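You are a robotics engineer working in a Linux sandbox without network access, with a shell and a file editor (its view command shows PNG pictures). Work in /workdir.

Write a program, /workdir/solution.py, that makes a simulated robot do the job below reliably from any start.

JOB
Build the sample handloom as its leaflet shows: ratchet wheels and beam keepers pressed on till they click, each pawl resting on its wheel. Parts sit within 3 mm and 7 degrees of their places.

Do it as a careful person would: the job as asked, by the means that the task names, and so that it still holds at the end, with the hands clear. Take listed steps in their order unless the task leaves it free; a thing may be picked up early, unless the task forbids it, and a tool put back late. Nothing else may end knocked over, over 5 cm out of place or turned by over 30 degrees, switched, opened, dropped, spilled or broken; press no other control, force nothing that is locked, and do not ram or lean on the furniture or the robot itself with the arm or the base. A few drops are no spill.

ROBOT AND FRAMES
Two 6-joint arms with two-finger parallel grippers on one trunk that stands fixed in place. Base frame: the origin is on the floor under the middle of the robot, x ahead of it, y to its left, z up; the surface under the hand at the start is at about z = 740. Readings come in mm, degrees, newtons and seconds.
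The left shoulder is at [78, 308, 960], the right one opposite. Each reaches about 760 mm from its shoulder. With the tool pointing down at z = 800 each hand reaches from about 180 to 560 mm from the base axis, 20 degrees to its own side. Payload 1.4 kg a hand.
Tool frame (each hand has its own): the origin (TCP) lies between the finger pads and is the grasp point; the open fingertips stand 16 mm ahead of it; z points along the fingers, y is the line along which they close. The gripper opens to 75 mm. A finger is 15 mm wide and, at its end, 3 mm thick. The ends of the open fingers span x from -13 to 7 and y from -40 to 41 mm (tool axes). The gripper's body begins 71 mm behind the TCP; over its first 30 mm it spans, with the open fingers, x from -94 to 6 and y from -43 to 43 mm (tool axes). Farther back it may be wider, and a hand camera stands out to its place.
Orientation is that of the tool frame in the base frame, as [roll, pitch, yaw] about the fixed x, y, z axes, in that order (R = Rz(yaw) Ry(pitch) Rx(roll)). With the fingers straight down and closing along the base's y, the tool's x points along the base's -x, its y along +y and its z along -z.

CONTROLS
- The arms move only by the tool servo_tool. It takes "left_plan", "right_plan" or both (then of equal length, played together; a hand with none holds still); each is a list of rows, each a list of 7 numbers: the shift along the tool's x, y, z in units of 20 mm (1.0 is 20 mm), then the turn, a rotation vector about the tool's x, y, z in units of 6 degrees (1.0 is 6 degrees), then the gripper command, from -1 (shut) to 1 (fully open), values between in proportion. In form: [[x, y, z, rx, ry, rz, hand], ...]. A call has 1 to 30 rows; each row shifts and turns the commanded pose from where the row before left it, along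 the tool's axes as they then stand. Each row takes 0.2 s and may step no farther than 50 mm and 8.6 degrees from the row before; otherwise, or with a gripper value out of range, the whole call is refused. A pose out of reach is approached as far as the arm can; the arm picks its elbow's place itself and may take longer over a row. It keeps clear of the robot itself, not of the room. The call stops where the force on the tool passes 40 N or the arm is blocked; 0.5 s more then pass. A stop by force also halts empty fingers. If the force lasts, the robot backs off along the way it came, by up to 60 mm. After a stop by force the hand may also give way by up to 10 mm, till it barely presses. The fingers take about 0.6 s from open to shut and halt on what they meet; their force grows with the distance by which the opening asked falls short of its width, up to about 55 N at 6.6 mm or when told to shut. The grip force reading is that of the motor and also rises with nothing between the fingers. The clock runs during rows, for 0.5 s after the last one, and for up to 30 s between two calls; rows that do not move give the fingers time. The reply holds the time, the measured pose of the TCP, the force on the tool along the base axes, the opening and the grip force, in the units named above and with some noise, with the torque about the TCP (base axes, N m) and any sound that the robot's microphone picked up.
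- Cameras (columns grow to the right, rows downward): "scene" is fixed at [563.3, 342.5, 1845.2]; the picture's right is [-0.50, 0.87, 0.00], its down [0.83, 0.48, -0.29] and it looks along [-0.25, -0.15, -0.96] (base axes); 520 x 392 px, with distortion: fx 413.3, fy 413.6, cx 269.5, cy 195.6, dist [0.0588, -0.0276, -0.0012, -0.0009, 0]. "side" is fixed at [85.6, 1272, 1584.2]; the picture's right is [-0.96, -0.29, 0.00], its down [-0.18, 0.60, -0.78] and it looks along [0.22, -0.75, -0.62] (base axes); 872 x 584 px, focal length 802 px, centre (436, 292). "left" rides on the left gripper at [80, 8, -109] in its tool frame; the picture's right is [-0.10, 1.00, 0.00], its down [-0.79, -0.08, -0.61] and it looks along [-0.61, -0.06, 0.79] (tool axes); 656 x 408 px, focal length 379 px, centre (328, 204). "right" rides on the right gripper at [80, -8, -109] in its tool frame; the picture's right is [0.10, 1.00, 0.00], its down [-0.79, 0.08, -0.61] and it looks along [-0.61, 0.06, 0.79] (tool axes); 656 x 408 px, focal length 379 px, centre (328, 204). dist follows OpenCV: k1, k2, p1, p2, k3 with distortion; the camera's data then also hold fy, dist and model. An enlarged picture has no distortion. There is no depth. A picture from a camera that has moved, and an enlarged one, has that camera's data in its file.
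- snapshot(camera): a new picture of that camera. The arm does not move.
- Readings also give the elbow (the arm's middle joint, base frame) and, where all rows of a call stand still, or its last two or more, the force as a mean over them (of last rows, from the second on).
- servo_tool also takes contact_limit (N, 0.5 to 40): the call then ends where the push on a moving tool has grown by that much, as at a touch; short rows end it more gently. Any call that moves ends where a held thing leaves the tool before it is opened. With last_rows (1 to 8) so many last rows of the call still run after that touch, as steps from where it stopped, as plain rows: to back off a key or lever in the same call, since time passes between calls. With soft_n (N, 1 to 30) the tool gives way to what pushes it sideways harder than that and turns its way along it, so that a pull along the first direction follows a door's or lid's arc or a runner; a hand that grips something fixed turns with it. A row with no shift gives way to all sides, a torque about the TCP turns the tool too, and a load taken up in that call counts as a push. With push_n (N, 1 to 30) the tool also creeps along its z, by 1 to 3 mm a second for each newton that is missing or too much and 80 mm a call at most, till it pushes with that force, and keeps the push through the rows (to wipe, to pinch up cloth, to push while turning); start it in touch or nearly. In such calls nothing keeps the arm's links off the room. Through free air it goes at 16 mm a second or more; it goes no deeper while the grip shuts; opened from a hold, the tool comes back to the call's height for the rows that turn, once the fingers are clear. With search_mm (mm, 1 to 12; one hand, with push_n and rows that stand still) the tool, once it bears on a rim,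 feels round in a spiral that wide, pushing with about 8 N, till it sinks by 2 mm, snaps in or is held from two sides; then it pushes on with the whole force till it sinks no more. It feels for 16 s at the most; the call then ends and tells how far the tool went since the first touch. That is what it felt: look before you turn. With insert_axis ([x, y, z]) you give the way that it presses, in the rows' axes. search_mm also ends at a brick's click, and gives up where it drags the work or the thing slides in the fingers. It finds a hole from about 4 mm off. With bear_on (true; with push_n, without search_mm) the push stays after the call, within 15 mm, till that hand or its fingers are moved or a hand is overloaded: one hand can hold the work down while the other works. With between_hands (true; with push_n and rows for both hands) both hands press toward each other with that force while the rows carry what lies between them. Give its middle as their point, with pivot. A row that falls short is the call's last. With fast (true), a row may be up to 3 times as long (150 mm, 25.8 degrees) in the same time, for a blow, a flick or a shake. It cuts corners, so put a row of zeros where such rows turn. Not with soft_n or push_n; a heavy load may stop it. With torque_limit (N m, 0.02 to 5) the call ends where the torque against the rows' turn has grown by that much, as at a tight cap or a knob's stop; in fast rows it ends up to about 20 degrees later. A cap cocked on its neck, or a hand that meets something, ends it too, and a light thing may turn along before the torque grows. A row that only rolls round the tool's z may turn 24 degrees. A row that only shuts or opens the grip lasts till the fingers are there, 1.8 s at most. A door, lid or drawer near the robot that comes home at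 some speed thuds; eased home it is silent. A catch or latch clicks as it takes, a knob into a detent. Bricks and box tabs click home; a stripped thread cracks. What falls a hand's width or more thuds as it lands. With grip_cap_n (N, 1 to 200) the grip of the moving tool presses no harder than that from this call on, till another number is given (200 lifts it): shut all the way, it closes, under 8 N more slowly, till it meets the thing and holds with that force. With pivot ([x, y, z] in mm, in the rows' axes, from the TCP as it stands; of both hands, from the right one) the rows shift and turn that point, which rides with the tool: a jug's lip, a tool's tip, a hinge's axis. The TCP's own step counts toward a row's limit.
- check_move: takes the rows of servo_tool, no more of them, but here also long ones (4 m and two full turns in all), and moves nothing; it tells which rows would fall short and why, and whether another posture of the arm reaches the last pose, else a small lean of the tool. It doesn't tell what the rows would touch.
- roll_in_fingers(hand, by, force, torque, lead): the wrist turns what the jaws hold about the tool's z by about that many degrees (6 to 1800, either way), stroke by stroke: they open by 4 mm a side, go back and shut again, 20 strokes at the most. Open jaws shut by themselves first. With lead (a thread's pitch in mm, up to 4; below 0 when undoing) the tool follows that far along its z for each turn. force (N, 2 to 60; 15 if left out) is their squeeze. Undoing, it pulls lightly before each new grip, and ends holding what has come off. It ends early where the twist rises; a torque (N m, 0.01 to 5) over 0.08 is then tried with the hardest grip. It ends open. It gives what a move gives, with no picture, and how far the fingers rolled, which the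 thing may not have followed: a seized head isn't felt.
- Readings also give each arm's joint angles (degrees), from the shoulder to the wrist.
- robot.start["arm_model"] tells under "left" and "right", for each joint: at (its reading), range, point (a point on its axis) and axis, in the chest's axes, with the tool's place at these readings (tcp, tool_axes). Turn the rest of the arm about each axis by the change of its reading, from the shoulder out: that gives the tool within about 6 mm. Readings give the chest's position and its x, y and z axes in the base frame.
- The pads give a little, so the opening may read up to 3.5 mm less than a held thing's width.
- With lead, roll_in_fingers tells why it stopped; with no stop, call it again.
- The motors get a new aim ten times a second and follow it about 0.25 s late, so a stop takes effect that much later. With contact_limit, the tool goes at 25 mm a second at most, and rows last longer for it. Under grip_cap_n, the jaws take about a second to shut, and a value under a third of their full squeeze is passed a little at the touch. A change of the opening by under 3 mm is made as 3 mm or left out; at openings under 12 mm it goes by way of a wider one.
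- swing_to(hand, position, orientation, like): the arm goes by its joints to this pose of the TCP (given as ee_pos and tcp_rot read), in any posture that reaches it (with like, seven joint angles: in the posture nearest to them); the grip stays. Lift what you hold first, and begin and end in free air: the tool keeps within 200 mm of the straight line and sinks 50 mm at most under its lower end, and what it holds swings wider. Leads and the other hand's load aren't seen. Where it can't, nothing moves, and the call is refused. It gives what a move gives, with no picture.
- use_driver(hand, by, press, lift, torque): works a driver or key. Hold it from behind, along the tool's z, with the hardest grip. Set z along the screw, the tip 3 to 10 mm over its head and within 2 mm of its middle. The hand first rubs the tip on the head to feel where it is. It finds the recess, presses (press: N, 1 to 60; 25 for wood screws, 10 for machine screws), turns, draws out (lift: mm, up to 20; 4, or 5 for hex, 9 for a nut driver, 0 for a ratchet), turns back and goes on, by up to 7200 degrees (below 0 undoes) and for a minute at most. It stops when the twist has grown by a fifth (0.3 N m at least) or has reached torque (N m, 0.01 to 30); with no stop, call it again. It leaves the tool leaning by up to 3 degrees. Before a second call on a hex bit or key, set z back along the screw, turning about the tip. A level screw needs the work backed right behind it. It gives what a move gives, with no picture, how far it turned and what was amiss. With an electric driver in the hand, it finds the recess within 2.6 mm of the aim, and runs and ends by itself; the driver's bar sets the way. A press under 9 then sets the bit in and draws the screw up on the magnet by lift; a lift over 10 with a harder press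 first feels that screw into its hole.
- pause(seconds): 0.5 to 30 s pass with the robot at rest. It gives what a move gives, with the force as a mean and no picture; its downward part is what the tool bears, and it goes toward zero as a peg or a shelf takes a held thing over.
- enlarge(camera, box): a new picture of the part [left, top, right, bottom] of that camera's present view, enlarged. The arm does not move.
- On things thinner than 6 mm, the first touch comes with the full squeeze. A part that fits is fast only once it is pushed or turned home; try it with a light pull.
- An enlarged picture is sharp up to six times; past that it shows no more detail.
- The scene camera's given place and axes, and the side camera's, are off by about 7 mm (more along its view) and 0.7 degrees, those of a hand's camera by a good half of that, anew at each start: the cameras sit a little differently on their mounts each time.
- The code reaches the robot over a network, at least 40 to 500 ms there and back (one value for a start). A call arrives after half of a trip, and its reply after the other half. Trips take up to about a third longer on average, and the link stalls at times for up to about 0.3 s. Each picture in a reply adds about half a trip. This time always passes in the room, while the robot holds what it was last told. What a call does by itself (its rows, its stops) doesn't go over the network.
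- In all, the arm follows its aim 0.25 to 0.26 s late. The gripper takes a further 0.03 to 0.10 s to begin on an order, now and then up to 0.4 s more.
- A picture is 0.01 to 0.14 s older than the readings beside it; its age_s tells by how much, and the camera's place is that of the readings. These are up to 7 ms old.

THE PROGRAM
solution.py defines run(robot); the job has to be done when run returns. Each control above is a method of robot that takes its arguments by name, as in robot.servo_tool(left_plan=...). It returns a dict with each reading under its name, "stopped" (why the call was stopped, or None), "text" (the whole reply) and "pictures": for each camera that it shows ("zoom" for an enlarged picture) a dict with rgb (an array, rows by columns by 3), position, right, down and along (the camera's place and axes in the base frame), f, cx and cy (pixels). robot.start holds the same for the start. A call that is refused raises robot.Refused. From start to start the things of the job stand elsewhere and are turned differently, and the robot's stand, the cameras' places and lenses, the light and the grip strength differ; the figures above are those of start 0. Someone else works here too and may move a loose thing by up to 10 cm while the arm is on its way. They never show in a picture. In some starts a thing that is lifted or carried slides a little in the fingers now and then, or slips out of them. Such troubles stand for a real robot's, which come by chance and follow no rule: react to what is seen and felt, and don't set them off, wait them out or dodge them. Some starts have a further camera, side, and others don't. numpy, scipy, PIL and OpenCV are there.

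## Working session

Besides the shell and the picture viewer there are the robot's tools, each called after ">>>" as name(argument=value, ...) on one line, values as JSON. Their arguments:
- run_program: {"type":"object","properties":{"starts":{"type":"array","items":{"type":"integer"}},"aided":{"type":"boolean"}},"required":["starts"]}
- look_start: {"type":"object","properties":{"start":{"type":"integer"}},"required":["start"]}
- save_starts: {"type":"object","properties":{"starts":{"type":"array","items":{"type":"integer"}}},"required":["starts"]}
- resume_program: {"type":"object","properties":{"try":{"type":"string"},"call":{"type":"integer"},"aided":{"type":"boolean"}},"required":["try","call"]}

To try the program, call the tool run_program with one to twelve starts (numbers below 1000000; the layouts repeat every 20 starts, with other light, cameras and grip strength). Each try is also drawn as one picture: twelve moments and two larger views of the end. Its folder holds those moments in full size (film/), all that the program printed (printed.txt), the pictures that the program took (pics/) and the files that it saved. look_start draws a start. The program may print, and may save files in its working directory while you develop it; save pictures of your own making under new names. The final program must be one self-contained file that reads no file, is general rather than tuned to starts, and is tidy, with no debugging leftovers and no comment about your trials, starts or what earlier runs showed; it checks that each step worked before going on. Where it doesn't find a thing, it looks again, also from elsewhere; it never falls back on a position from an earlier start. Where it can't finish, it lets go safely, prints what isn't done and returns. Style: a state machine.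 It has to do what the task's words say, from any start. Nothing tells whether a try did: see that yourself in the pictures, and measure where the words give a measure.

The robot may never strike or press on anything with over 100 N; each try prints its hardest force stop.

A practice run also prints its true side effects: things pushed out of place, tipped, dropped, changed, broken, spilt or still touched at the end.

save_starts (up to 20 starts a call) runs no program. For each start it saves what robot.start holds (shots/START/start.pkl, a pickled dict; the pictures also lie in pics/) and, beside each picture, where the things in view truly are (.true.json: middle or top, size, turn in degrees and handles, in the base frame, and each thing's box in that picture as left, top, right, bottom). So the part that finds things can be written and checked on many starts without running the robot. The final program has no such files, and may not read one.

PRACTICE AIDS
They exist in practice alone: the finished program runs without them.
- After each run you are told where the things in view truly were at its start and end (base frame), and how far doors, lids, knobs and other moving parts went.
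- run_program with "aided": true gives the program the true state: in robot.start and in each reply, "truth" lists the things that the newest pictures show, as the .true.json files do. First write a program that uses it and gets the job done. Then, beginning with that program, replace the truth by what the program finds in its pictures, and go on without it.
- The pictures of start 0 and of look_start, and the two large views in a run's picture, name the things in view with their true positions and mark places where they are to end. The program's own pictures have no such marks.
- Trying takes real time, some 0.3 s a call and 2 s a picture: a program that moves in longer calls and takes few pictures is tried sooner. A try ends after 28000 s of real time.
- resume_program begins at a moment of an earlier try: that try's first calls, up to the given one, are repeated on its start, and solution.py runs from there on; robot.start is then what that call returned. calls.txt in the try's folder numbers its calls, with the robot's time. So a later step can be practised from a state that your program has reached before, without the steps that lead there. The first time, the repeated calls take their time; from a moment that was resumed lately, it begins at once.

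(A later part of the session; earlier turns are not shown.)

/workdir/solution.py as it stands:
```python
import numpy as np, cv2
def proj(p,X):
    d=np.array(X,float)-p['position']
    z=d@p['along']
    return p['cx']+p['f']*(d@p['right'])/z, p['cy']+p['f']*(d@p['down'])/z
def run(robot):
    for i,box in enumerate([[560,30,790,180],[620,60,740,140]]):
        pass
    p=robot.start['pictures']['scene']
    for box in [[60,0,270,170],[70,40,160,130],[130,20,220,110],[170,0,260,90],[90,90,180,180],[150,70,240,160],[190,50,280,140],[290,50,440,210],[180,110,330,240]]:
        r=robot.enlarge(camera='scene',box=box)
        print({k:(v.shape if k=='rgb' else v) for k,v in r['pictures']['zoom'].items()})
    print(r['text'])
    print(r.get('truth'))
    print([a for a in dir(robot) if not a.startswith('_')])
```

```bash
cd /workdir; cat > dev/lib0.py <<'E'
import time, json, pickle
import numpy as np, cv2
from scipy.spatial.transform import Rotation as Ro
np.set_printoptions(precision=2,suppress=True,linewidth=170)
def rpy(a): return Ro.from_euler('xyz',a,degrees=True).as_matrix()
def rv(v): return Ro.from_rotvec(v).as_matrix()
def logR(R): return Ro.from_matrix(R).as_rotvec()
def Rx(a): return rv([np.radians(a),0,0])
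def Ry(a): return rv([0,np.radians(a),0])
def Rz(a): return rv([0,0,np.radians(a)])
DOWN=np.diag([-1.,1,-1])
def tool(yaw=0,lean=0,roll=0): return Rz(yaw)@Ry(-lean)@Rx(roll)@DOWN
class B:
    def __init__(s,robot):
        s.r=robot; s.last=robot.start; s.g={'left':1.,'right':1.}; s.log=[]
    def pose(s,h): return np.array(s.last[h+'_ee_pos'],float), rpy(s.last[h+'_tcp_rot'])
    def rows(s,p0,R0,p1,R1,g,step=40,ang=7):
        w=logR(R0.T@R1); n=int(max(1,np.ceil(np.linalg.norm(p1-p0)/step),np.ceil(np.degrees(np.linalg.norm(w))/ang)))
        out=[];R=R0
        for i in range(n):
            out.append(list(R.T@(p1-p0)/n/20)+list(np.degrees(w)/n/6)+[g]); R=R@rv(w/n)
        return out
    def servo(s,h,rows,**kw):
        t=time.time(); s.last=s.r.servo_tool(**{h+'_plan':[[float(x) for x in r] for r in rows]},**kw); s.dt=time.time()-t
        return s.last
    def go(s,h,p,R=None,g=None,step=40,ang=7,quiet=False,**kw):
        if g is not None: s.g[h]=g
        p0,R0=s.pose(h); p=np.array(p,float); R=R0 if R is None else R
        rows=s.rows(p0,R0,p,R,s.g[h],step,ang)
        for i in range(0,len(rows),30): r=s.servo(h,rows[i:i+30],**kw)
        p1,R1=s.pose(h)
        if not quiet: print('go',h,p,'err',p1-p,np.degrees(logR(R1@R.T)),'F',r[h+'_contact_force'],'q',r[h+'_joint angles'],r['stopped'],'t %.1f real %.1f'%(r['clock'],s.dt),list(r['pictures']))
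        return r
    def zoom(s,cam,box):
        return s.r.enlarge(camera=cam,box=[int(b) for b in box])['pictures']['zoom']
def proj(p,X):
    d=np.array(X,float)-p['position']
    z=d@p['along']
    return np.stack([p['cx']+p['f']*(d@p['right'])/z, p['cy']+p['f']*(d@p['down'])/z],-1)
E
cat > dev/e1.py <<'E'
def run(robot):
    b=B(robot)
    r=b.go('left',[290,420,1000],tool())
    print(r['text']); print(r.keys())
    for i in range(3):
        r=b.servo('left',[[0,0,0,0,0,0,1]]); print(r['left_ee_pos'],r['left_tcp_rot'],r['clock'],b.dt)
    b.go('left',[400,300,1000],tool())
    for i in range(3):
        r=b.servo('left',[[0,0,0,0,0,0,1]]); print(r['left_ee_pos'],r['left_tcp_rot'],r['clock'],b.dt)
    for i in range(8):
        r=b.servo('left',[[0.05,0,0,0,0,0,1]]); print(r['left_ee_pos'],r['left_tcp_rot'],r['clock'],b.dt)
    for i in range(8):
        r=b.servo('left',[[0,0.05,0,0,0,0,1]]); print(r['left_ee_pos'],r['left_tcp_rot'],r['clock'],b.dt)
    for i in range(8):
        r=b.servo('left',[[0,-0.05,0,0,0,0,1]]); print(r['left_ee_pos'],r['left_tcp_rot'],r['clock'],b.dt)
    for i in range(8):
        r=b.servo('left',[[0,0,0.05,0,0,0,1]]); print(r['left_ee_pos'],r['left_tcp_rot'],r['clock'],b.dt)
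    t=time.time(); r=robot.pause(seconds=0.5); print(r['text'],time.time()-t)
    t=time.time(); r=robot.check_move(left_plan=[[-20,0,0,0,0,0,1]]); print(r,time.time()-t)
    b.go('left',[520,200,1000],tool(0,20))
    t=time.time(); r=robot.snapshot(camera='left'); print(r['text'],time.time()-t,r.keys())
    t=time.time(); b.zoom('left',[164,0,492,204]); print(time.time()-t)
E
cat dev/lib0.py dev/e1.py > solution.py
```

```text
(no output)
```

>>> run_program(starts=[1])

```text
start 1: the program ran to its end; ended at 39 s after 45 calls; force stops 0; side effects: none; picture: runs/003_start1/film.png
truly, at the start (base frame, mm): loom base middle [432.0, 161.0, 751.0], turned -87.0 degrees; pinned loom side middle [383.0, 554.0, 801.0], turned -3.0 degrees; cross rail middle [380.0, 506.0, 771.0], turned -3.0 degrees; cloth beam middle [366.0, -73.0, 772.0], turned -85.0 degrees; pawl middle [410.0, -232.0, 751.0], turned 5.0 degrees; heddle post middle [253.0, 405.0, 804.0], turned -93.0 degrees; plain loom side middle [386.0, 608.0, 801.0], turned -3.0 degrees; cross rail middle [378.0, 464.0, 771.0], turned -3.0 degrees; warp beam middle [371.0, -137.0, 772.0], turned -85.0 degrees; pawl middle [488.0, -226.0, 751.0], turned 5.0 degrees; heddle post middle [496.0, 392.0, 804.0], turned -93.0 degrees; heddle middle [376.0, 422.0, 794.0], turned -3.0 degrees; sample shuttle middle [375.0, -185.0, 755.0], turned -85.0 degrees; beam keeper middle [278.0, -292.0, 764.0], turned 5.0 degrees; beam keeper middle [348.0, -286.0, 764.0], turned 5.0 degrees; beam keeper middle [528.0, -278.0, 760.0], turned 84.0 degrees
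truly, at the end (base frame, mm): loom base middle [432.0, 161.0, 751.0], turned -87.0 degrees; pinned loom side middle [383.0, 554.0, 801.0], turned -3.0 degrees; cross rail middle [380.0, 506.0, 771.0], turned -3.0 degrees; cloth beam middle [366.0, -73.0, 772.0], turned -85.0 degrees; pawl middle [410.0, -232.0, 751.0], turned 5.0 degrees; heddle post middle [253.0, 405.0, 804.0], turned -93.0 degrees; plain loom side middle [386.0, 608.0, 801.0], turned -3.0 degrees; cross rail middle [378.0, 464.0, 771.0], turned -3.0 degrees; warp beam middle [371.0, -137.0, 772.0], turned -85.0 degrees; pawl middle [488.0, -226.0, 751.0], turned 5.0 degrees; heddle post middle [496.0, 392.0, 804.0], turned -93.0 degrees; heddle middle [376.0, 422.0, 794.0], turned -3.0 degrees; sample shuttle middle [375.0, -185.0, 755.0], turned -85.0 degrees; beam keeper middle [278.0, -292.0, 764.0], turned 5.0 degrees; beam keeper middle [348.0, -286.0, 764.0], turned 5.0 degrees; beam keeper middle [528.0, -278.0, 760.0], turned 84.0 degrees
 -0.2, 180.0] 22.8 0.23499774932861328
[392.5, 305.7, 999.1] [-179.8, -0.2, 180.0] 23.7 0.23387908935546875
[392.5, 305.3, 999.3] [-179.8, -0.2, 180.0] 24.5 0.2480626106262207
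[392.6, 304.6, 999.3] [-179.8, -0.1, 179.9] 25.4 0.26160144805908203
[392.5, 303.6, 999.1] [-179.8, -0.2, 179.9] 26.3 0.26828718185424805
[392.8, 302.0, 999.2] [-179.8, -0.1, 179.9] 27.1 0.49755167961120605
[392.7, 302.0, 999.2] [-179.8, -0.1, 179.9] 28.0 0.27399778366088867
[392.5, 300.2, 999.3] [-179.8, -0.1, 180.0] 28.9 0.29172229766845703
[392.1, 300.1, 998.1] [-179.8, -0.2, 180.0] 29.7 0.28919291496276855
[392.0, 300.1, 998.0] [-179.8, -0.2, 180.0] 30.6 0.2732858657836914
[392.5, 300.1, 996.9] [-179.8, -0.2, 180.0] 31.4 0.2765657901763916
[392.6, 299.8, 995.8] [-179.8, -0.2, 180.0] 32.3 0.46007585525512695
[392.5, 300.4, 994.9] [-179.8, -0.2, 180.0] 33.2 0.2594013214111328
[391.9, 300.2, 993.7] [-179.8, -0.3, -179.9] 34.0 0.2774336338043213
[392.8, 300.0, 993.5] [-179.8, -0.1, 180.0] 34.9 0.30997323989868164
[392.6, 300.1, 991.7] [-179.8, -0.1, -179.9] 35.8 0.3135969638824463
clock: 36.9
left_ee_pos: [392.5, 300.1, 991.7]
left_tcp_rot: [-179.8, -0.1, -179.9]
left_contact_force: [1.5, 0.0, 0.4]
left_mean force: [1.5, 0.01, 0.5]
left_moment: [-0.01, 0.01, -0.04]
left_opening: 75.0
left_grip_force: 0.1
left_joint angles: [-0.1, 23.9, 0.0, 72.9, 83.4, 89.8, -0.1]
left_elbow: [187.1, 300.0, 1201.0]
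right_ee_pos: [315.9, -236.5, 1017.4]
right_tcp_rot: [179.6, 0.0, 179.9]
right_contact_force: [0.0, 0.3, -0.8]
right_mean force: [-0.09, 0.31, -0.14]
right_moment: [0.01, 0.02, -0.01]
right_opening: 75.0
right_grip_force: 0.0
right_joint angles: [11.8, 8.0, 0.0, 87.5, 84.4, 89.6, 11.8]
right_elbow: [116.1, -288.2, 1221.0]
chest position: [-0.1, -0.1, 960.2]
chest axes: [[1.0, 0.0, 0.0], [0.0, 1.0, 0.0], [0.0, 0.0, 1.0]] 0.36836695671081543
{'stopped': None, 'text': 'left hand would fall short: row 1 (row 1: joint 4 at its end (1 is at the shoulder); short by 361.0 mm and 0.0 degrees; no clear posture reaches the last pose from here)', 'left hand would fall short': 'row 1 (row 1: joint 4 at its end (1 is at the shoulder); short by 361.0 mm and 0.0 degrees; no clear posture reaches the last pose from here)', 'pictures': {}} 0.5154156684875488
go left [ 520.  200. 1000.] err [-2.3 -1.3  1.5] [-0.09  0.1  -0.43] F [-9.8, 3.4, -4.1] q [12.9, 40.1, 0.0, 44.9, 75.5, 94.1, 11.7] None t 38.8 real 0.5 []
taken 0.8033931255340576 dict_keys(['stopped', 'text', 'taken', 'pictures'])
0.6231734752655029
```

```bash
cd /workdir; d=$(ls -d runs/* | tail -1); cat $d/printed.txt; ls $d/pics | head -30; ls $d/pics | wc -l
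```

```text
go left [ 290.  420. 1000.] err [-0.9 -0.5  0.1] [ 0.2  0.1 -0. ] F [-4.2, -0.3, -2.4] q [-23.5, 5.8, 0.0, 93.9, 80.3, 90.2, -23.5] None t 1.1 real 0.4 []
clock: 1.1
left_ee_pos: [289.1, 419.5, 1000.1]
left_tcp_rot: [179.8, -0.1, 180.0]
left_contact_force: [-4.2, -0.3, -2.4]
left_moment: [0.04, 0.0, -0.06]
left_opening: 75.0
left_grip_force: 0.0
left_joint angles: [-23.5, 5.8, 0.0, 93.9, 80.3, 90.2, -23.5]
left_elbow: [102.9, 318.9, 1223.0]
right_ee_pos: [316.0, -236.5, 1017.4]
right_tcp_rot: [179.6, 0.0, 179.9]
right_contact_force: [-0.5, -0.9, -0.2]
right_moment: [0.01, -0.01, -0.02]
right_opening: 75.0
right_grip_force: 0.1
right_joint angles: [11.8, 8.0, 0.0, 87.5, 84.4, 89.6, 11.8]
right_elbow: [116.1, -288.2, 1221.0]
left joints allow a turn about the tool's z of: [90.0, -150.0]
chest position: [-0.1, -0.1, 960.2]
chest axes: [[1.0, 0.0, 0.0], [0.0, 1.0, 0.0], [0.0, 0.0, 1.0]]
dict_keys(['stopped', 'text', 'clock', 'left_ee_pos', 'left_tcp_rot', 'left_contact_force', 'left_moment', 'left_opening', 'left_grip_force', 'left_joint angles', 'left_elbow', 'right_ee_pos', 'right_tcp_rot', 'right_contact_force', 'right_moment', 'right_opening', 'right_grip_force', 'right_joint angles', 'right_elbow', "left joints allow a turn about the tool's z of", 'chest position', 'chest axes', 'pictures'])
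[289.3, 420.0, 1000.2] [179.7, 0.0, -179.9] 1.9 0.33246660232543945
[289.4, 420.0, 1000.2] [179.7, 0.0, -179.9] 2.8 0.26169872283935547
[289.4, 420.0, 1000.2] [179.7, 0.0, -179.9] 3.7 0.24600553512573242
go left [ 400.  300. 1000.] err [ 0.4 -0.2  1.2] [-0.3 -0.3 -0. ] F [6.9, -1.4, 3.0] q [-0.1, 25.8, 0.0, 67.9, 86.0, 89.7, -0.1] None t 5.5 real 0.5 []
[400.3, 299.7, 1000.9] [-179.8, 0.2, 180.0] 6.4 0.5183076858520508
[400.3, 299.7, 1000.9] [-179.8, 0.2, 180.0] 7.2 0.3055858612060547
[400.3, 299.7, 1000.9] [-179.8, 0.2, 180.0] 8.1 0.27568602561950684
[400.2, 299.9, 1000.9] [-179.8, 0.2, 180.0] 9.0 0.2974412441253662
[398.4, 299.8, 999.6] [-179.8, -0.2, 180.0] 9.8 0.283571720123291
[397.4, 299.6, 999.6] [-179.8, -0.2, 180.0] 10.7 0.25666379928588867
[396.4, 299.9, 999.2] [-179.8, -0.2, 180.0] 11.6 0.46201276779174805
[396.3, 299.9, 999.1] [-179.8, -0.3, 180.0] 12.4 0.2500321865081787
[395.1, 299.4, 999.2] [-179.8, -0.2, 180.0] 13.3 0.2730414867401123
[393.9, 299.8, 999.1] [-179.8, -0.2, 180.0] 14.2 0.30034399032592773
[392.7, 299.3, 999.0] [-179.8, -0.2, 180.0] 15.0 0.26703763008117676
[392.6, 300.2, 999.2] [-179.8, -0.3, 180.0] 15.9 0.2687976360321045
[392.5, 300.7, 999.1] [-179.8, -0.3, -179.9] 16.8 0.4917175769805908
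[392.5, 301.2, 999.1] [-179.8, -0.3, -179.9] 17.6 0.2961158752441406
[392.6, 303.1, 999.1] [-179.8, -0.3, -179.9] 18.5 0.2631649971008301
[392.6, 303.1, 999.1] [-179.8, -0.3, -179.9] 19.3 0.2696061134338379
[392.5, 304.3, 999.3] [-179.8, -0.2, 180.0] 20.2 0.2726614475250244
[392.1, 305.8, 999.0] [-179.8, -0.2, 180.0] 21.1 0.23668289184570312
[392.4, 307.1, 998.9] [-179.8, -0.2, -179.9] 21.9 0.4323451519012451
[392.4, 306.6, 999.0] [-179.8, -0.2, 180.0] 22.8 0.23499774932861328
[392.5, 305.7, 999.1] [-179.8, -0.2, 180.0] 23.7 0.23387908935546875
[392.5, 305.3, 999.3] [-179.8, -0.2, 180.0] 24.5 0.2480626106262207
[392.6, 304.6, 999.3] [-179.8, -0.1, 179.9] 25.4 0.26160144805908203
[392.5, 303.6, 999.1] [-179.8, -0.2, 179.9] 26.3 0.26828718185424805
[392.8, 302.0, 999.2] [-179.8, -0.1, 179.9] 27.1 0.49755167961120605
[392.7, 302.0, 999.2] [-179.8, -0.1, 179.9] 28.0 0.27399778366088867
[392.5, 300.2, 999.3] [-179.8, -0.1, 180.0] 28.9 0.29172229766845703
[392.1, 300.1, 998.1] [-179.8, -0.2, 180.0] 29.7 0.28919291496276855
[392.0, 300.1, 998.0] [-179.8, -0.2, 180.0] 30.6 0.2732858657836914
[392.5, 300.1, 996.9] [-179.8, -0.2, 180.0] 31.4 0.2765657901763916
[392.6, 299.8, 995.8] [-179.8, -0.2, 180.0] 32.3 0.46007585525512695
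[392.5, 300.4, 994.9] [-179.8, -0.2, 180.0] 33.2 0.2594013214111328
[391.9, 300.2, 993.7] [-179.8, -0.3, -179.9] 34.0 0.2774336338043213
[392.8, 300.0, 993.5] [-179.8, -0.1, 180.0] 34.9 0.30997323989868164
[392.6, 300.1, 991.7] [-179.8, -0.1, -179.9] 35.8 0.3135969638824463
clock: 36.9
left_ee_pos: [392.5, 300.1, 991.7]
left_tcp_rot: [-179.8, -0.1, -179.9]
left_contact_force: [1.5, 0.0, 0.4]
left_mean force: [1.5, 0.01, 0.5]
left_moment: [-0.01, 0.01, -0.04]
left_opening: 75.0
left_grip_force: 0.1
left_joint angles: [-0.1, 23.9, 0.0, 72.9, 83.4, 89.8, -0.1]
left_elbow: [187.1, 300.0, 1201.0]
right_ee_pos: [315.9, -236.5, 1017.4]
right_tcp_rot: [179.6, 0.0, 179.9]
right_contact_force: [0.0, 0.3, -0.8]
right_mean force: [-0.09, 0.31, -0.14]
right_moment: [0.01, 0.02, -0.01]
right_opening: 75.0
right_grip_force: 0.0
right_joint angles: [11.8, 8.0, 0.0, 87.5, 84.4, 89.6, 11.8]
right_elbow: [116.1, -288.2, 1221.0]
chest position: [-0.1, -0.1, 960.2]
chest axes: [[1.0, 0.0, 0.0], [0.0, 1.0, 0.0], [0.0, 0.0, 1.0]] 0.36836695671081543
{'stopped': None, 'text': 'left hand would fall short: row 1 (row 1: joint 4 at its end (1 is at the shoulder); short by 361.0 mm and 0.0 degrees; no clear posture reaches the last pose from here)', 'left hand would fall short': 'row 1 (row 1: joint 4 at its end (1 is at the shoulder); short by 361.0 mm and 0.0 degrees; no clear posture reaches the last pose from here)', 'pictures': {}} 0.5154156684875488
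go left [ 520.  200. 1000.] err [-2.3 -1.3  1.5] [-0.09  0.1  -0.43] F [-9.8, 3.4, -4.1] q [12.9, 40.1, 0.0, 44.9, 75.5, 94.1, 11.7] None t 38.8 real 0.5 []
taken 0.8033931255340576 dict_keys(['stopped', 'text', 'taken', 'pictures'])
0.6231734752655029
000_left.json
000_left.png
000_right.json
000_right.png
000_scene.json
000_scene.png
000_side.json
000_side.png
051_left.json
051_left.png
052_zoom.json
052_zoom.png
12
```

```bash
cd /workdir; cat >> dev/lib0.py <<'E'
import builtins
_log=[]
def print(*a):
    with open('log.txt','a') as f: builtins.print(*a,file=f)
SH={'left':np.array([60.,300,960]),'right':np.array([60.,-300,960])}
def ik(h,p,R):
    W=np.array(p,float)-R@[44,0,166.3]-SH[h]
    a1=np.degrees(np.arctan2(W[1],W[0]))
    t,a5,a6=Ro.from_matrix(Rz(-a1)@R@DOWN).as_euler('YXZ',degrees=True)
    j=np.array([np.hypot(W[0],W[1])-20,0,W[2]])+Ry(t)@[0,0,74]
    d=np.hypot(j[0],j[2]); l1,l2=264,np.hypot(245,60)
    c=(d*d-l1*l1-l2*l2)/(2*l1*l2)
    if abs(c)>1: return None
    e=np.degrees(np.arccos(c)); q3=e+np.degrees(np.arctan2(60,245))
    q2=np.degrees(np.arctan2(j[0],j[2])-np.arctan2(l2*np.sin(np.radians(e)),l1+l2*np.cos(np.radians(e))))
    return np.array([a1,q2,q3,t+180-q2-q3,a5,a6])
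def margin(h,p,R):
    q=ik(h,p,R)
    if q is None: return -99
    return min(q[1]+88,118-q[1],q[2]-25,175-q[2],88-abs(q[3]),88-abs(q[4]),118-abs(q[5]),140-abs(q[0]))
CAMP={'left':np.array([80.,8,-109]),'right':np.array([80.,-8,-109])}
def look_pose(h,target,az,el,dist,roll=0):
    # camera ray of picture row ~90 points at the target; az = heading, el = degrees below level
    R=Rz(az)@Ry(-(90-el-21))@DOWN
    ray=R@np.array([-np.sin(np.radians(21)),0,np.cos(np.radians(21))])
    R=rv(ray*np.radians(roll))@R
    return np.array(target)-dist*ray-R@CAMP[h],R
E
cat > dev/t.py <<'E'
exec(open('dev/lib0.py').read().replace('def print','def print_'))
print(ik('left',[520-2.3,200-1.3,1001.5],tool(0,20)),[12.9, 40.1, 0.0, 44.9, 75.5, 94.1, 11.7])
print(ik('right',[315.9, -236.5, 1017.4],rpy([179.6, 0.0, 179.9])),[11.8, 8.0, 0.0, 87.5, 84.4, 89.6, 11.8])
V=[('left',[690,250,850],0,35,330),('right',[690,60,850],30,35,400),
('left',[383,554,820],70,30,300),('left',[383,554,820],70,55,300),('left',[383,554,820],45,45,300),('left',[383,554,820],0,80,330),('left',[376,420,800],45,45,300),('left',[376,420,800],0,80,300),
('right',[290,-110,770],0,30,220),('right',[290,-110,770],0,50,220),('right',[370,-130,770],0,85,260),('right',[370,-130,770],70,40,260),('right',[300,-240,770],0,85,220),('right',[300,-240,770],0,50,220),('right',[528,-278,760],0,35,230),('right',[450,-230,760],0,85,220)]
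for v in V:
    p,R=look_pose(*v); print(v,p,ik(v[0],p,R),round(margin(v[0],p,R)))
E
python3 dev/t.py
```

```text
[-12.9   40.03  45.14  75.3    4.38  12.15] [12.9, 40.1, 0.0, 44.9, 75.5, 94.1, 11.7]
[ 11.73   7.96  87.54  84.42   0.39 -11.83] [11.8, 8.0, 0.0, 87.5, 84.4, 89.6, 11.8]
('left', [690, 250, 850], 0, 35, 330) [546.95 242.   993.65] [-7.67 27.54 70.86 47.84  4.28  6.37] 40
('right', [690, 60, 850], 30, 35, 400) [ 512.46  -33.26 1033.8 ] [30.58 41.88 38.27 65.86 -0.33 -0.48] 13
('left', [383, 554, 820], 70, 30, 300) [346.38 430.01 935.64] [ 13.67  -5.36 123.53  37.65  31.58  49.4 ] 50
('left', [383, 554, 820], 70, 55, 300) [367.23 487.29 979.34] [31.61 16.63 84.63 67.68  8.64 37.55] 20
('left', [383, 554, 820], 45, 45, 300) [321.68 481.37 965.09] [ 33.76  -2.07 110.63  47.85   4.55  10.29] 40
('left', [383, 554, 820], 0, 80, 330) [ 383.43  546.   1022.72] None -99
('left', [376, 420, 800], 45, 45, 300) [314.68 347.37 945.09] [  6.78 -12.6  123.85  49.47  14.58  35.73] 39
('left', [376, 420, 800], 0, 80, 300) [381.64 412.   973.18] [ 15.77  35.92  61.7   92.97   2.97 -15.5 ] -5
('right', [290, -110, 770], 0, 30, 220) [ 230.24 -102.    845.64] [ 63.25  -5.64 146.07  19.55 -34.19 -57.04] 29
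('right', [290, -110, 770], 0, 50, 220) [ 259.72 -102.    861.51] [ 46.61   2.78 129.02  34.89 -13.69 -45.01] 46
('right', [370, -130, 770], 0, 85, 260) [ 394.2  -122.    902.18] [ 22.85  50.95  53.92  89.94   6.15 -22.06] -2
('right', [370, -130, 770], 70, 40, 260) [ 336.37 -199.02  880.58] [ 13.19  -0.3  128.87  34.55  23.94  53.21] 46
('right', [300, -240, 770], 0, 85, 220) [ 327.68 -232.    862.33] [ 10.82  30.41  98.3   67.02   2.97 -10.41] 21
('right', [300, -240, 770], 0, 50, 220) [ 269.72 -232.    861.51] [ 19.03 -13.02 143.59  31.4   -6.09 -18.06] 31
('right', [528, -278, 760], 0, 35, 230) [ 466.87 -270.    846.29] [  4.89  17.92 119.83   8.35  -2.73  -4.06] 55
('right', [450, -230, 760], 0, 85, 220) [ 477.68 -222.    852.33] None -99
```

```bash
cd /workdir; cat > dev/e2.py <<'E'
def view(b,h,tg,az,el,dist,zooms=((3,0,0),),roll=0):
    p,R=look_pose(h,tg,az,el,dist,roll)
    if margin(h,p,R)<0: print('skip',tg,az,el); return
    p0,R0=b.pose(h)
    b.go(h,p,R)
    b.r.pause(seconds=0.5)
    pic=b.r.snapshot(camera=h)['pictures'][h]
    c=proj(pic,tg)
    for k,du,dv in zooms:
        w,hh=656/k,408/k
        u=np.clip(c[0]+du-w/2,0,656-w); v=np.clip(c[1]+dv-hh/2,0,408-hh)
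        b.zoom(h,[u,v,u+w,v+hh])
def run(robot):
    b=B(robot)
    view(b,'left',[690,230,830],0,40,300,[(1.5,0,0),(3.5,-130,-30),(3.5,-130,50),(3.5,0,-30),(3.5,0,50),(3.5,130,-30),(3.5,130,50)])
    b.go('left',[350,400,1000],tool(0,20))
    view(b,'left',[383,554,820],70,30,300,[(1.6,0,0),(3,-110,0),(3,110,0)])
    view(b,'left',[383,554,820],70,55,300,[(1.6,0,0),(3,-110,0),(3,110,0)])
    view(b,'left',[383,554,820],30,45,300,[(1.8,0,0),(3,0,0)])
    view(b,'left',[376,420,800],45,45,300,[(1.8,0,0)])
    view(b,'left',[376,420,800],0,70,280,[(1.8,0,0)])
    view(b,'left',[496,392,830],0,40,220,[(3,0,0)])
    view(b,'left',[253,405,830],60,75,220,[(3,0,0)])
    b.go('left',[300,450,1050],tool(30,10))
    view(b,'right',[290,-110,770],0,35,220,[(3,0,0),(6,0,0)])
    view(b,'right',[290,-110,770],0,55,220,[(3,0,0)])
    view(b,'right',[370,-130,770],0,80,260,[(1.6,0,0)])
    view(b,'right',[370,-130,770],70,40,260,[(1.6,0,0),(3,-110,0),(3,110,0)])
    view(b,'right',[300,-240,750],0,85,240,[(3,0,0),(6,0,0)])
    view(b,'right',[300,-240,750],0,50,240,[(3,0,0)])
    view(b,'right',[528,-278,760],0,35,230,[(6,0,0)])
    view(b,'right',[430,-230,750],0,75,240,[(3,0,0)])
    view(b,'right',[432,161,762],60,50,380,[(1.5,0,0)])
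E
cat dev/lib0.py dev/e2.py > solution.py
cat > dev/m.py <<'E'
import sys,glob,cv2,numpy as np,os
# montage: m.py run cols width files...(numbers)
run=sys.argv[1]; cols=int(sys.argv[2]); w=int(sys.argv[3])
if run=='last': run=sorted(glob.glob('runs/*'))[-1]
else: run=glob.glob('runs/%s*'%run)[0]
ims=[]
for n in sys.argv[4:]:
    rot=n.endswith('r'); n=n.rstrip('r') if n[:-1].isdigit() else n
    f=sorted(glob.glob(run+'/pics/%03d_*.png'%int(n)) if n.isdigit() else glob.glob(run+'/'+n))
    for g in f:
        im=cv2.imread(g)
        if rot: im=im[::-1,::-1]
        im=cv2.resize(im,(w,int(w*im.shape[0]/im.shape[1])),interpolation=cv2.INTER_AREA if w<im.shape[1] else cv2.INTER_CUBIC)
        cv2.putText(im,os.path.basename(g)[:-4],(3,14),0,0.5,(0,255,0),1); ims.append(im)
H=max(i.shape[0] for i in ims); ims=[np.pad(i,((0,H-i.shape[0]),(0,0),(0,0))) for i in ims]
while len(ims)%cols: ims.append(np.zeros_like(ims[0]))
cv2.imwrite('v/a.png',np.vstack([np.hstack(ims[i:i+cols]) for i in range(0,len(ims),cols)]))
E
```

```text
(no output)
```

>>> run_program(starts=[1])

```text
start 1: the program ran to its end; ended at 71 s after 85 calls; force stops 0; side effects: none; picture: runs/004_start1/film.png
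truly, at the start (base frame, mm): loom base middle [432.0, 161.0, 751.0], turned -87.0 degrees; pinned loom side middle [383.0, 554.0, 801.0], turned -3.0 degrees; cross rail middle [380.0, 506.0, 771.0], turned -3.0 degrees; cloth beam middle [366.0, -73.0, 772.0], turned -85.0 degrees; pawl middle [410.0, -232.0, 751.0], turned 5.0 degrees; heddle post middle [253.0, 405.0, 804.0], turned -93.0 degrees; plain loom side middle [386.0, 608.0, 801.0], turned -3.0 degrees; cross rail middle [378.0, 464.0, 771.0], turned -3.0 degrees; warp beam middle [371.0, -137.0, 772.0], turned -85.0 degrees; pawl middle [488.0, -226.0, 751.0], turned 5.0 degrees; heddle post middle [496.0, 392.0, 804.0], turned -93.0 degrees; heddle middle [376.0, 422.0, 794.0], turned -3.0 degrees; sample shuttle middle [375.0, -185.0, 755.0], turned -85.0 degrees; beam keeper middle [278.0, -292.0, 764.0], turned 5.0 degrees; beam keeper middle [348.0, -286.0, 764.0], turned 5.0 degrees; beam keeper middle [528.0, -278.0, 760.0], turned 84.0 degrees
truly, at the end (base frame, mm): loom base middle [432.0, 161.0, 751.0], turned -87.0 degrees; pinned loom side middle [383.0, 554.0, 801.0], turned -3.0 degrees; cross rail middle [380.0, 506.0, 771.0], turned -3.0 degrees; cloth beam middle [366.0, -73.0, 772.0], turned -85.0 degrees; pawl middle [410.0, -232.0, 751.0], turned 5.0 degrees; heddle post middle [253.0, 405.0, 804.0], turned -93.0 degrees; plain loom side middle [386.0, 608.0, 801.0], turned -3.0 degrees; cross rail middle [378.0, 464.0, 771.0], turned -3.0 degrees; warp beam middle [371.0, -137.0, 772.0], turned -85.0 degrees; pawl middle [488.0, -226.0, 751.0], turned 5.0 degrees; heddle post middle [496.0, 392.0, 804.0], turned -93.0 degrees; heddle middle [376.0, 422.0, 794.0], turned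 -3.0 degrees; sample shuttle middle [375.0, -185.0, 755.0], turned -85.0 degrees; beam keeper middle [278.0, -292.0, 764.0], turned 5.0 degrees; beam keeper middle [348.0, -286.0, 764.0], turned 5.0 degrees; beam keeper middle [528.0, -278.0, 760.0], turned 84.0 degrees
```

```bash
cd /workdir; d=$(ls -d runs/* | tail -1); ls $d; cat $d/log.txt | cut -c1-150; ls $d/pics | grep png | tr '\n' ' '
```

```text
calls.txt
film
film.png
log.txt
pics
printed.txt
solution.py
go left [583.   222.   966.29] err [0.1  0.2  0.71] [ 0.09 -0.2   0.05] F [-7.2, 2.9, -1.9] q [9.2, 44.0, 0.0, 48.6, 58.5, 94.5, 8.0] None t 2.5 real 
go left [ 350.  400. 1000.] err [0.8 1.1 0.1] [0.28 0.1  0.1 ] F [0.5, 0.1, -0.1] q [-20.0, -0.5, 0.0, 100.3, 61.3, 83.6, -18.9] None t 7.8 real 0.7 [
go left [346.38 430.01 935.64] err [-0.08 -1.21  1.46] [-0.27 -0.15 -0.29] F [0.3, 0.5, 2.2] q [-13.7, -5.7, 0.0, 123.4, 38.0, 121.2, 49.2] None t 10.
go left [367.23 487.29 979.34] err [-1.53 -0.59 -1.54] [-0.06  0.13  0.02] F [-4.9, -3.6, -2.8] q [-31.6, 16.4, 0.0, 85.3, 67.4, 98.7, 37.6] None t 14
go left [304.98 499.71 965.09] err [ 1.92  0.29 -1.09] [-0.09  0.52  0.18] F [2.6, 1.7, 1.0] q [-39.7, -1.8, 0.0, 110.5, 48.1, 86.4, -8.8] None t 18.3
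go left [314.68 347.37 945.09] err [ 0.32 -0.67  1.81] [ 0.22 -0.48 -0.08] F [2.0, 1.0, -0.4] q [-6.5, -13.0, 0.0, 123.9, 49.4, 104.8, 35.9] None t 21
go left [358.32 412.   952.73] err [-1.82 -1.2  -1.03] [ 0.1  0.3 -0. ] F [-7.3, -2.9, -2.9] q [-17.8, 20.2, 0.0, 87.3, 73.6, 90.5, -17.9] None t 25.6
go left [450.28 384.   914.86] err [ 0.12  3.2  -0.86] [-0.09 -0.    0.05] F [6.2, 2.5, 0.9] q [-14.1, 13.5, 0.0, 106.5, 31.7, 83.1, -12.3] None t 29.
go left [265.54 410.72 925.74] err [ 1.56 -0.92  0.26] [-0.14 -0.04 -0.09] F [1.0, 0.7, 1.3] q [-34.4, 6.7, 0.0, 111.2, 67.5, 87.3, 25.4] None t 33.3 
go left [ 300.  450. 1050.] err [-1.  -1.3 -1.2] [0.  0.  0.4] F [-3.8, -1.4, -4.0] q [-31.8, 4.4, 0.0, 83.3, 82.3, 89.7, -1.5] None t 36.6 real 0.5 [
go right [ 237.06 -102.    850.56] err [0.14 1.4  1.54] [ 0.08  0.1  -0.04] F [1.7, 3.2, 0.1] q [58.7, -4.8, 0.0, 141.9, 23.7, 118.4, 53.9] None t 38.
go right [ 267.81 -102.    863.8 ] err [-0.71 -1.6  -1.4 ] [ 0.1  -0.2   0.32] F [-5.4, -2.7, -0.5] q [43.2, 6.2, 0.0, 124.8, 38.4, 99.6, 42.1] None t
go right [ 382.58 -122.    903.79] err [ 1.82  0.1  -0.39] [-0.1  -0.4  -0.18] F [-1.2, 0.0, -0.8] q [24.1, 42.3, 0.0, 66.8, 80.6, 85.8, 24.0] None t 
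go right [ 336.37 -199.02  880.58] err [-1.27  0.32  0.62] [-0.19  0.63 -0.21] F [0.8, -0.2, 0.1] q [13.4, -0.1, 0.0, 128.4, 35.3, 66.3, -52.8] None t
go right [ 325.94 -232.    862.26] err [-0.64  0.2   0.94] [ 0.29 -0.3   0.22] F [-5.4, -0.2, 0.2] q [10.9, 29.6, 0.0, 99.3, 66.6, 86.8, 10.2] None t 
go right [ 256.86 -232.    856.83] err [ 0.94 -0.5   0.27] [-0.09  0.2  -0.03] F [2.7, 0.5, 0.2] q [20.0, -15.1, 0.0, 146.1, 31.2, 96.5, 19.0] None t 
go right [ 466.87 -270.    846.29] err [-1.87  0.2   0.31] [ 0.  -0.2  0.1] F [-6.7, -0.2, 0.9] q [4.9, 17.4, 0.0, 120.5, 8.0, 92.7, 4.0] None t 61.9 
go right [ 436.05 -222.    865.06] err [ 1.55 -1.2   0.54] [-0.3  -0.1   0.13] F [-7.2, -1.4, -0.9] q [10.1, 44.6, 0.0, 70.1, 71.2, 89.3, 9.9] None t 
go right [358.51  49.71 976.08] err [ 1.99 -0.21  0.92] [ 0.01  0.21 -0.44] F [-7.5, -8.2, -4.4] q [49.0, 36.7, 0.0, 56.4, 68.4, 86.5, -10.0] None t 6
000_left.png 000_right.png 000_scene.png 000_side.png 003_left.png 004_zoom.png 005_zoom.png 006_zoom.png 007_zoom.png 008_zoom.png 009_zoom.png 011_zoom.png 016_left.png 017_zoom.png 018_zoom.png 019_zoom.png 022_left.png 023_zoom.png 025_zoom.png 026_zoom.png 029_left.png 030_zoom.png 031_zoom.png 035_left.png 036_zoom.png 040_left.png 041_zoom.png 044_left.png 045_zoom.png 049_left.png 050_zoom.png 055_right.png 056_zoom.png 057_zoom.png 060_right.png 061_zoom.png 065_right.png 066_zoom.png 070_right.png 071_zoom.png 072_zoom.png 073_zoom.png 077_right.png 078_zoom.png 079_zoom.png 082_right.png 083_zoom.png 087_right.png 088_zoom.png 091_right.png 092_zoom.png 096_right.png 097_zoom.png 
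```

```bash
cd /workdir; python3 dev/m.py last 2 800 4r 11r 9r 8r 7r 6r
```

```text
(no output)
```

View /workdir/v/a.png

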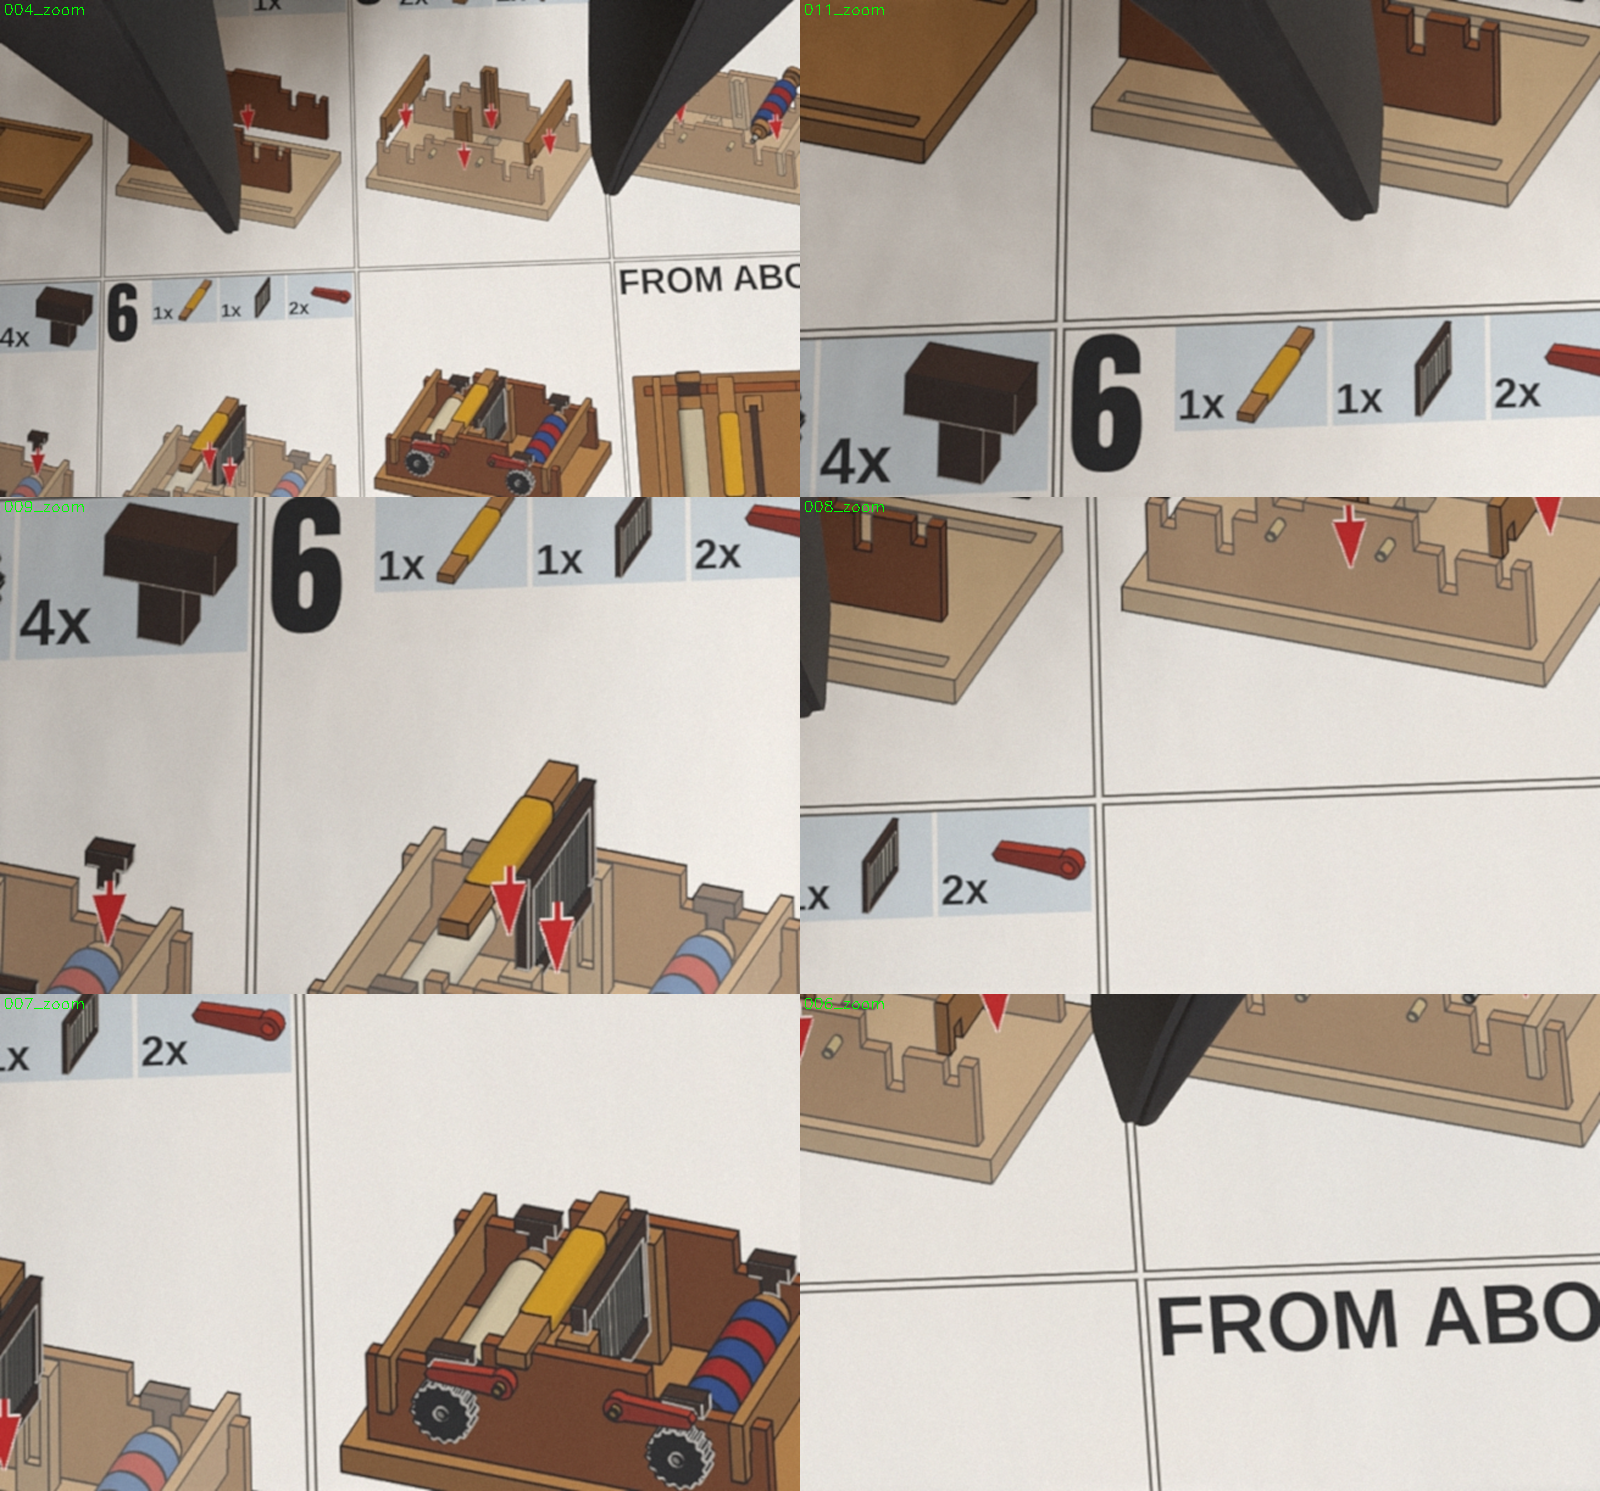

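```bash
cd /workdir; python3 dev/m.py last 2 800 16r 17r 18r 19r 23r 30r 36r 41r
```

```text
(no output)
```

View /workdir/v/a.png

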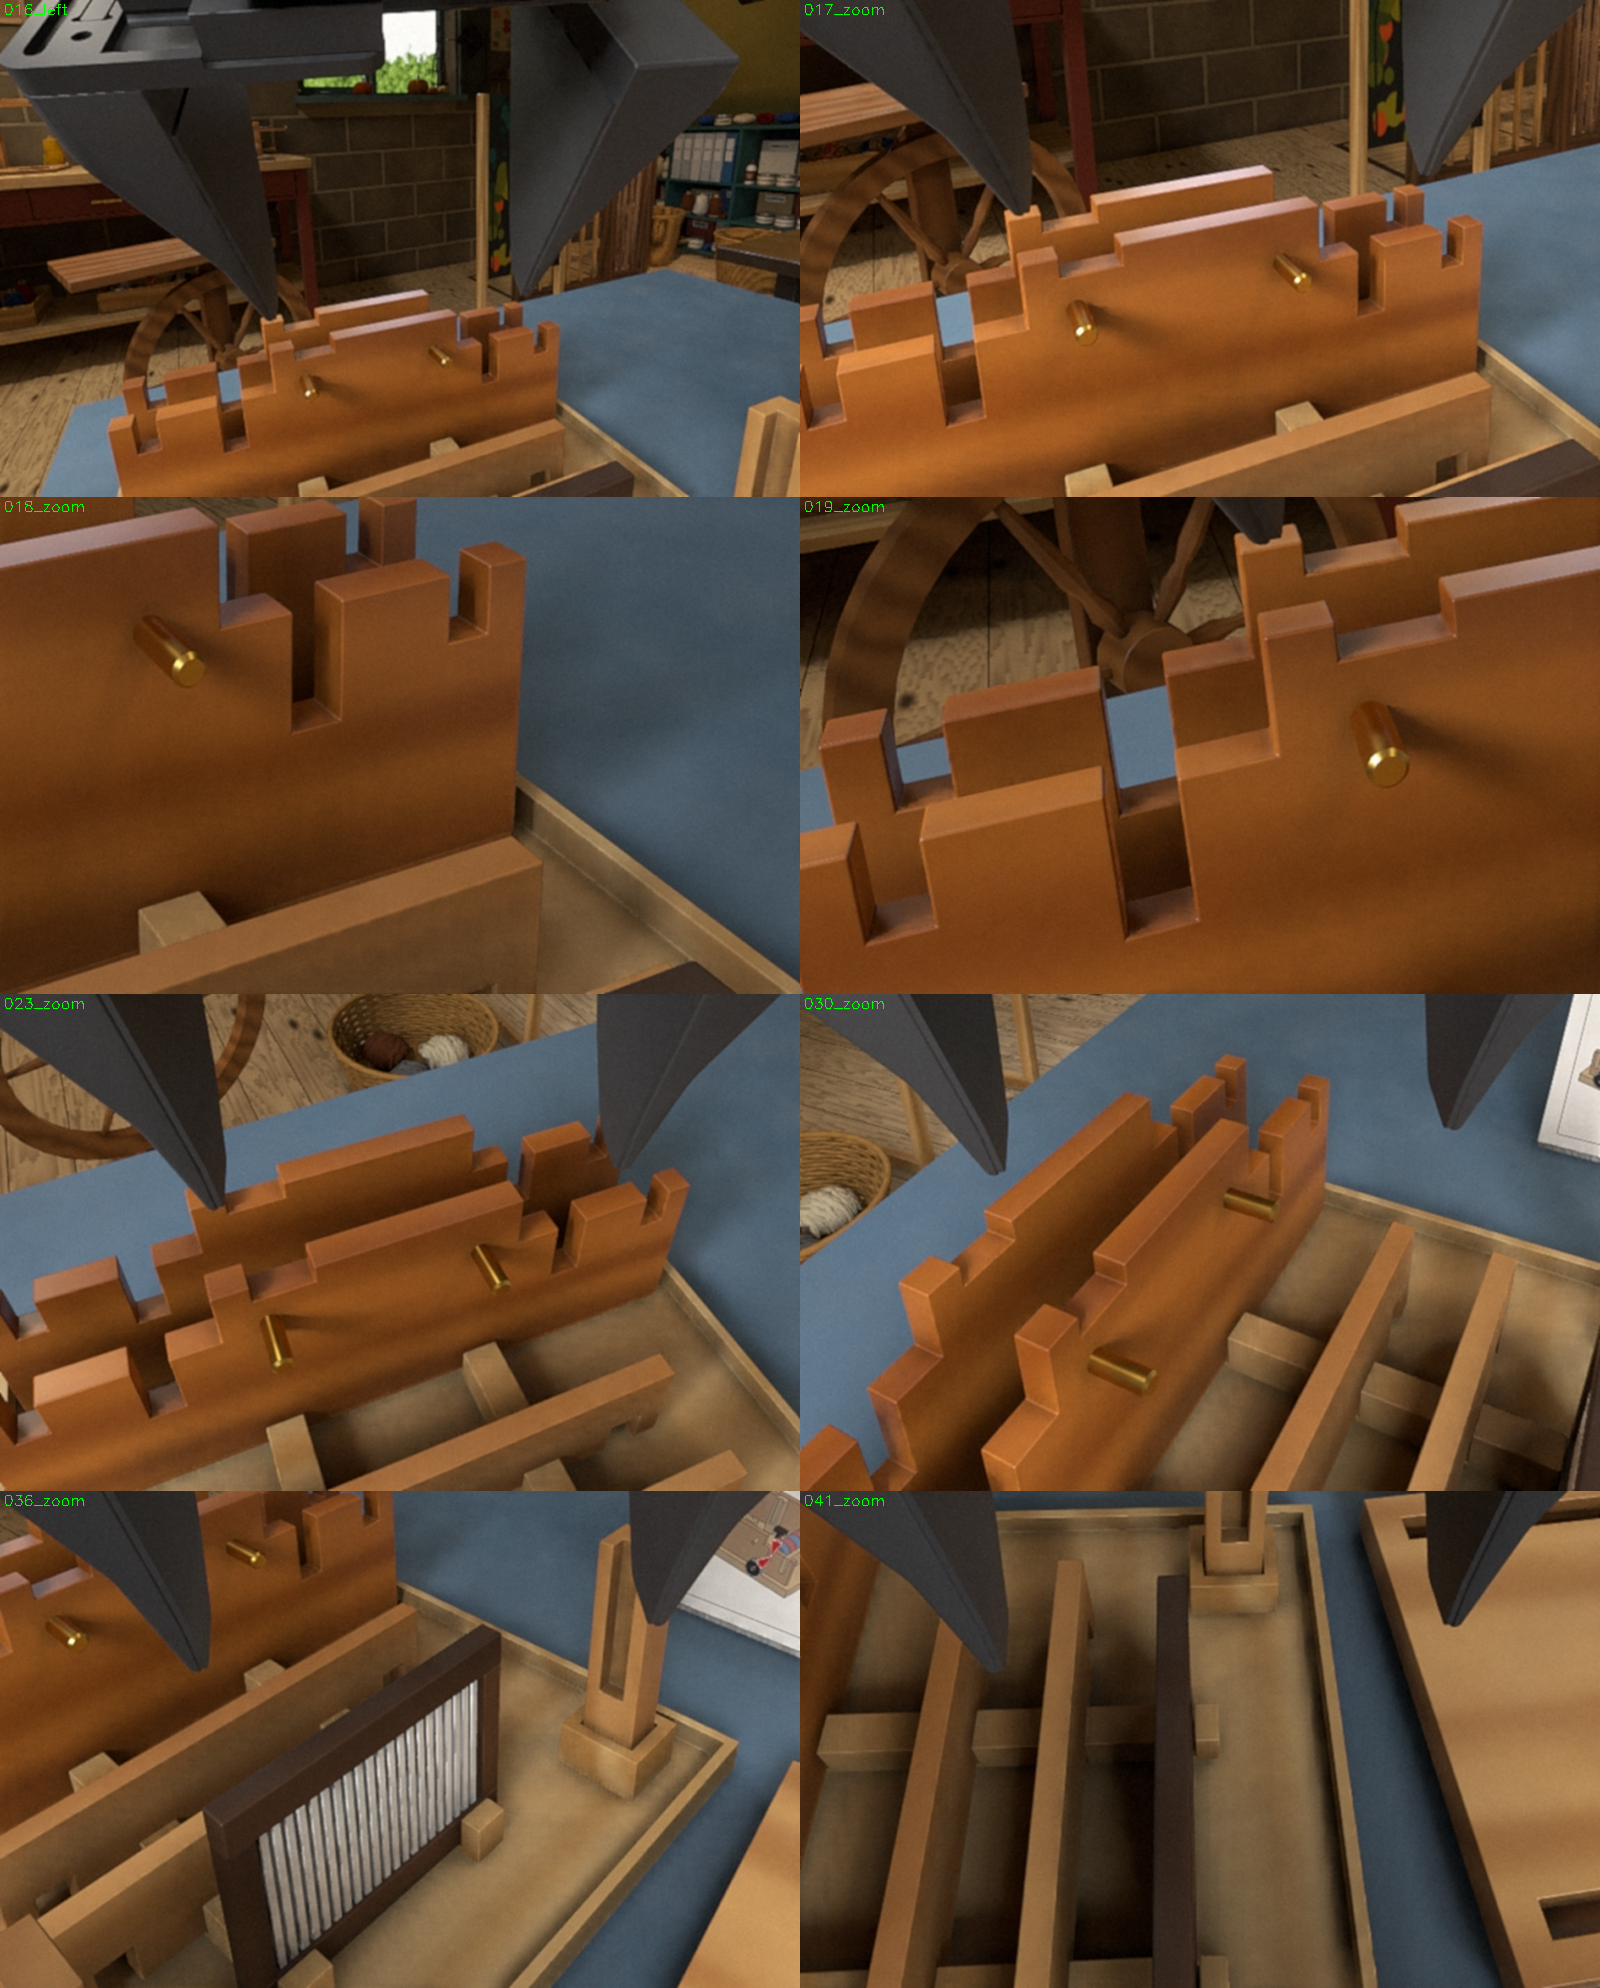

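```bash
cd /workdir; python3 dev/m.py last 2 800 56r 57r 66r 71r 78r 83r 88r 92r
```

```text
(no output)
```

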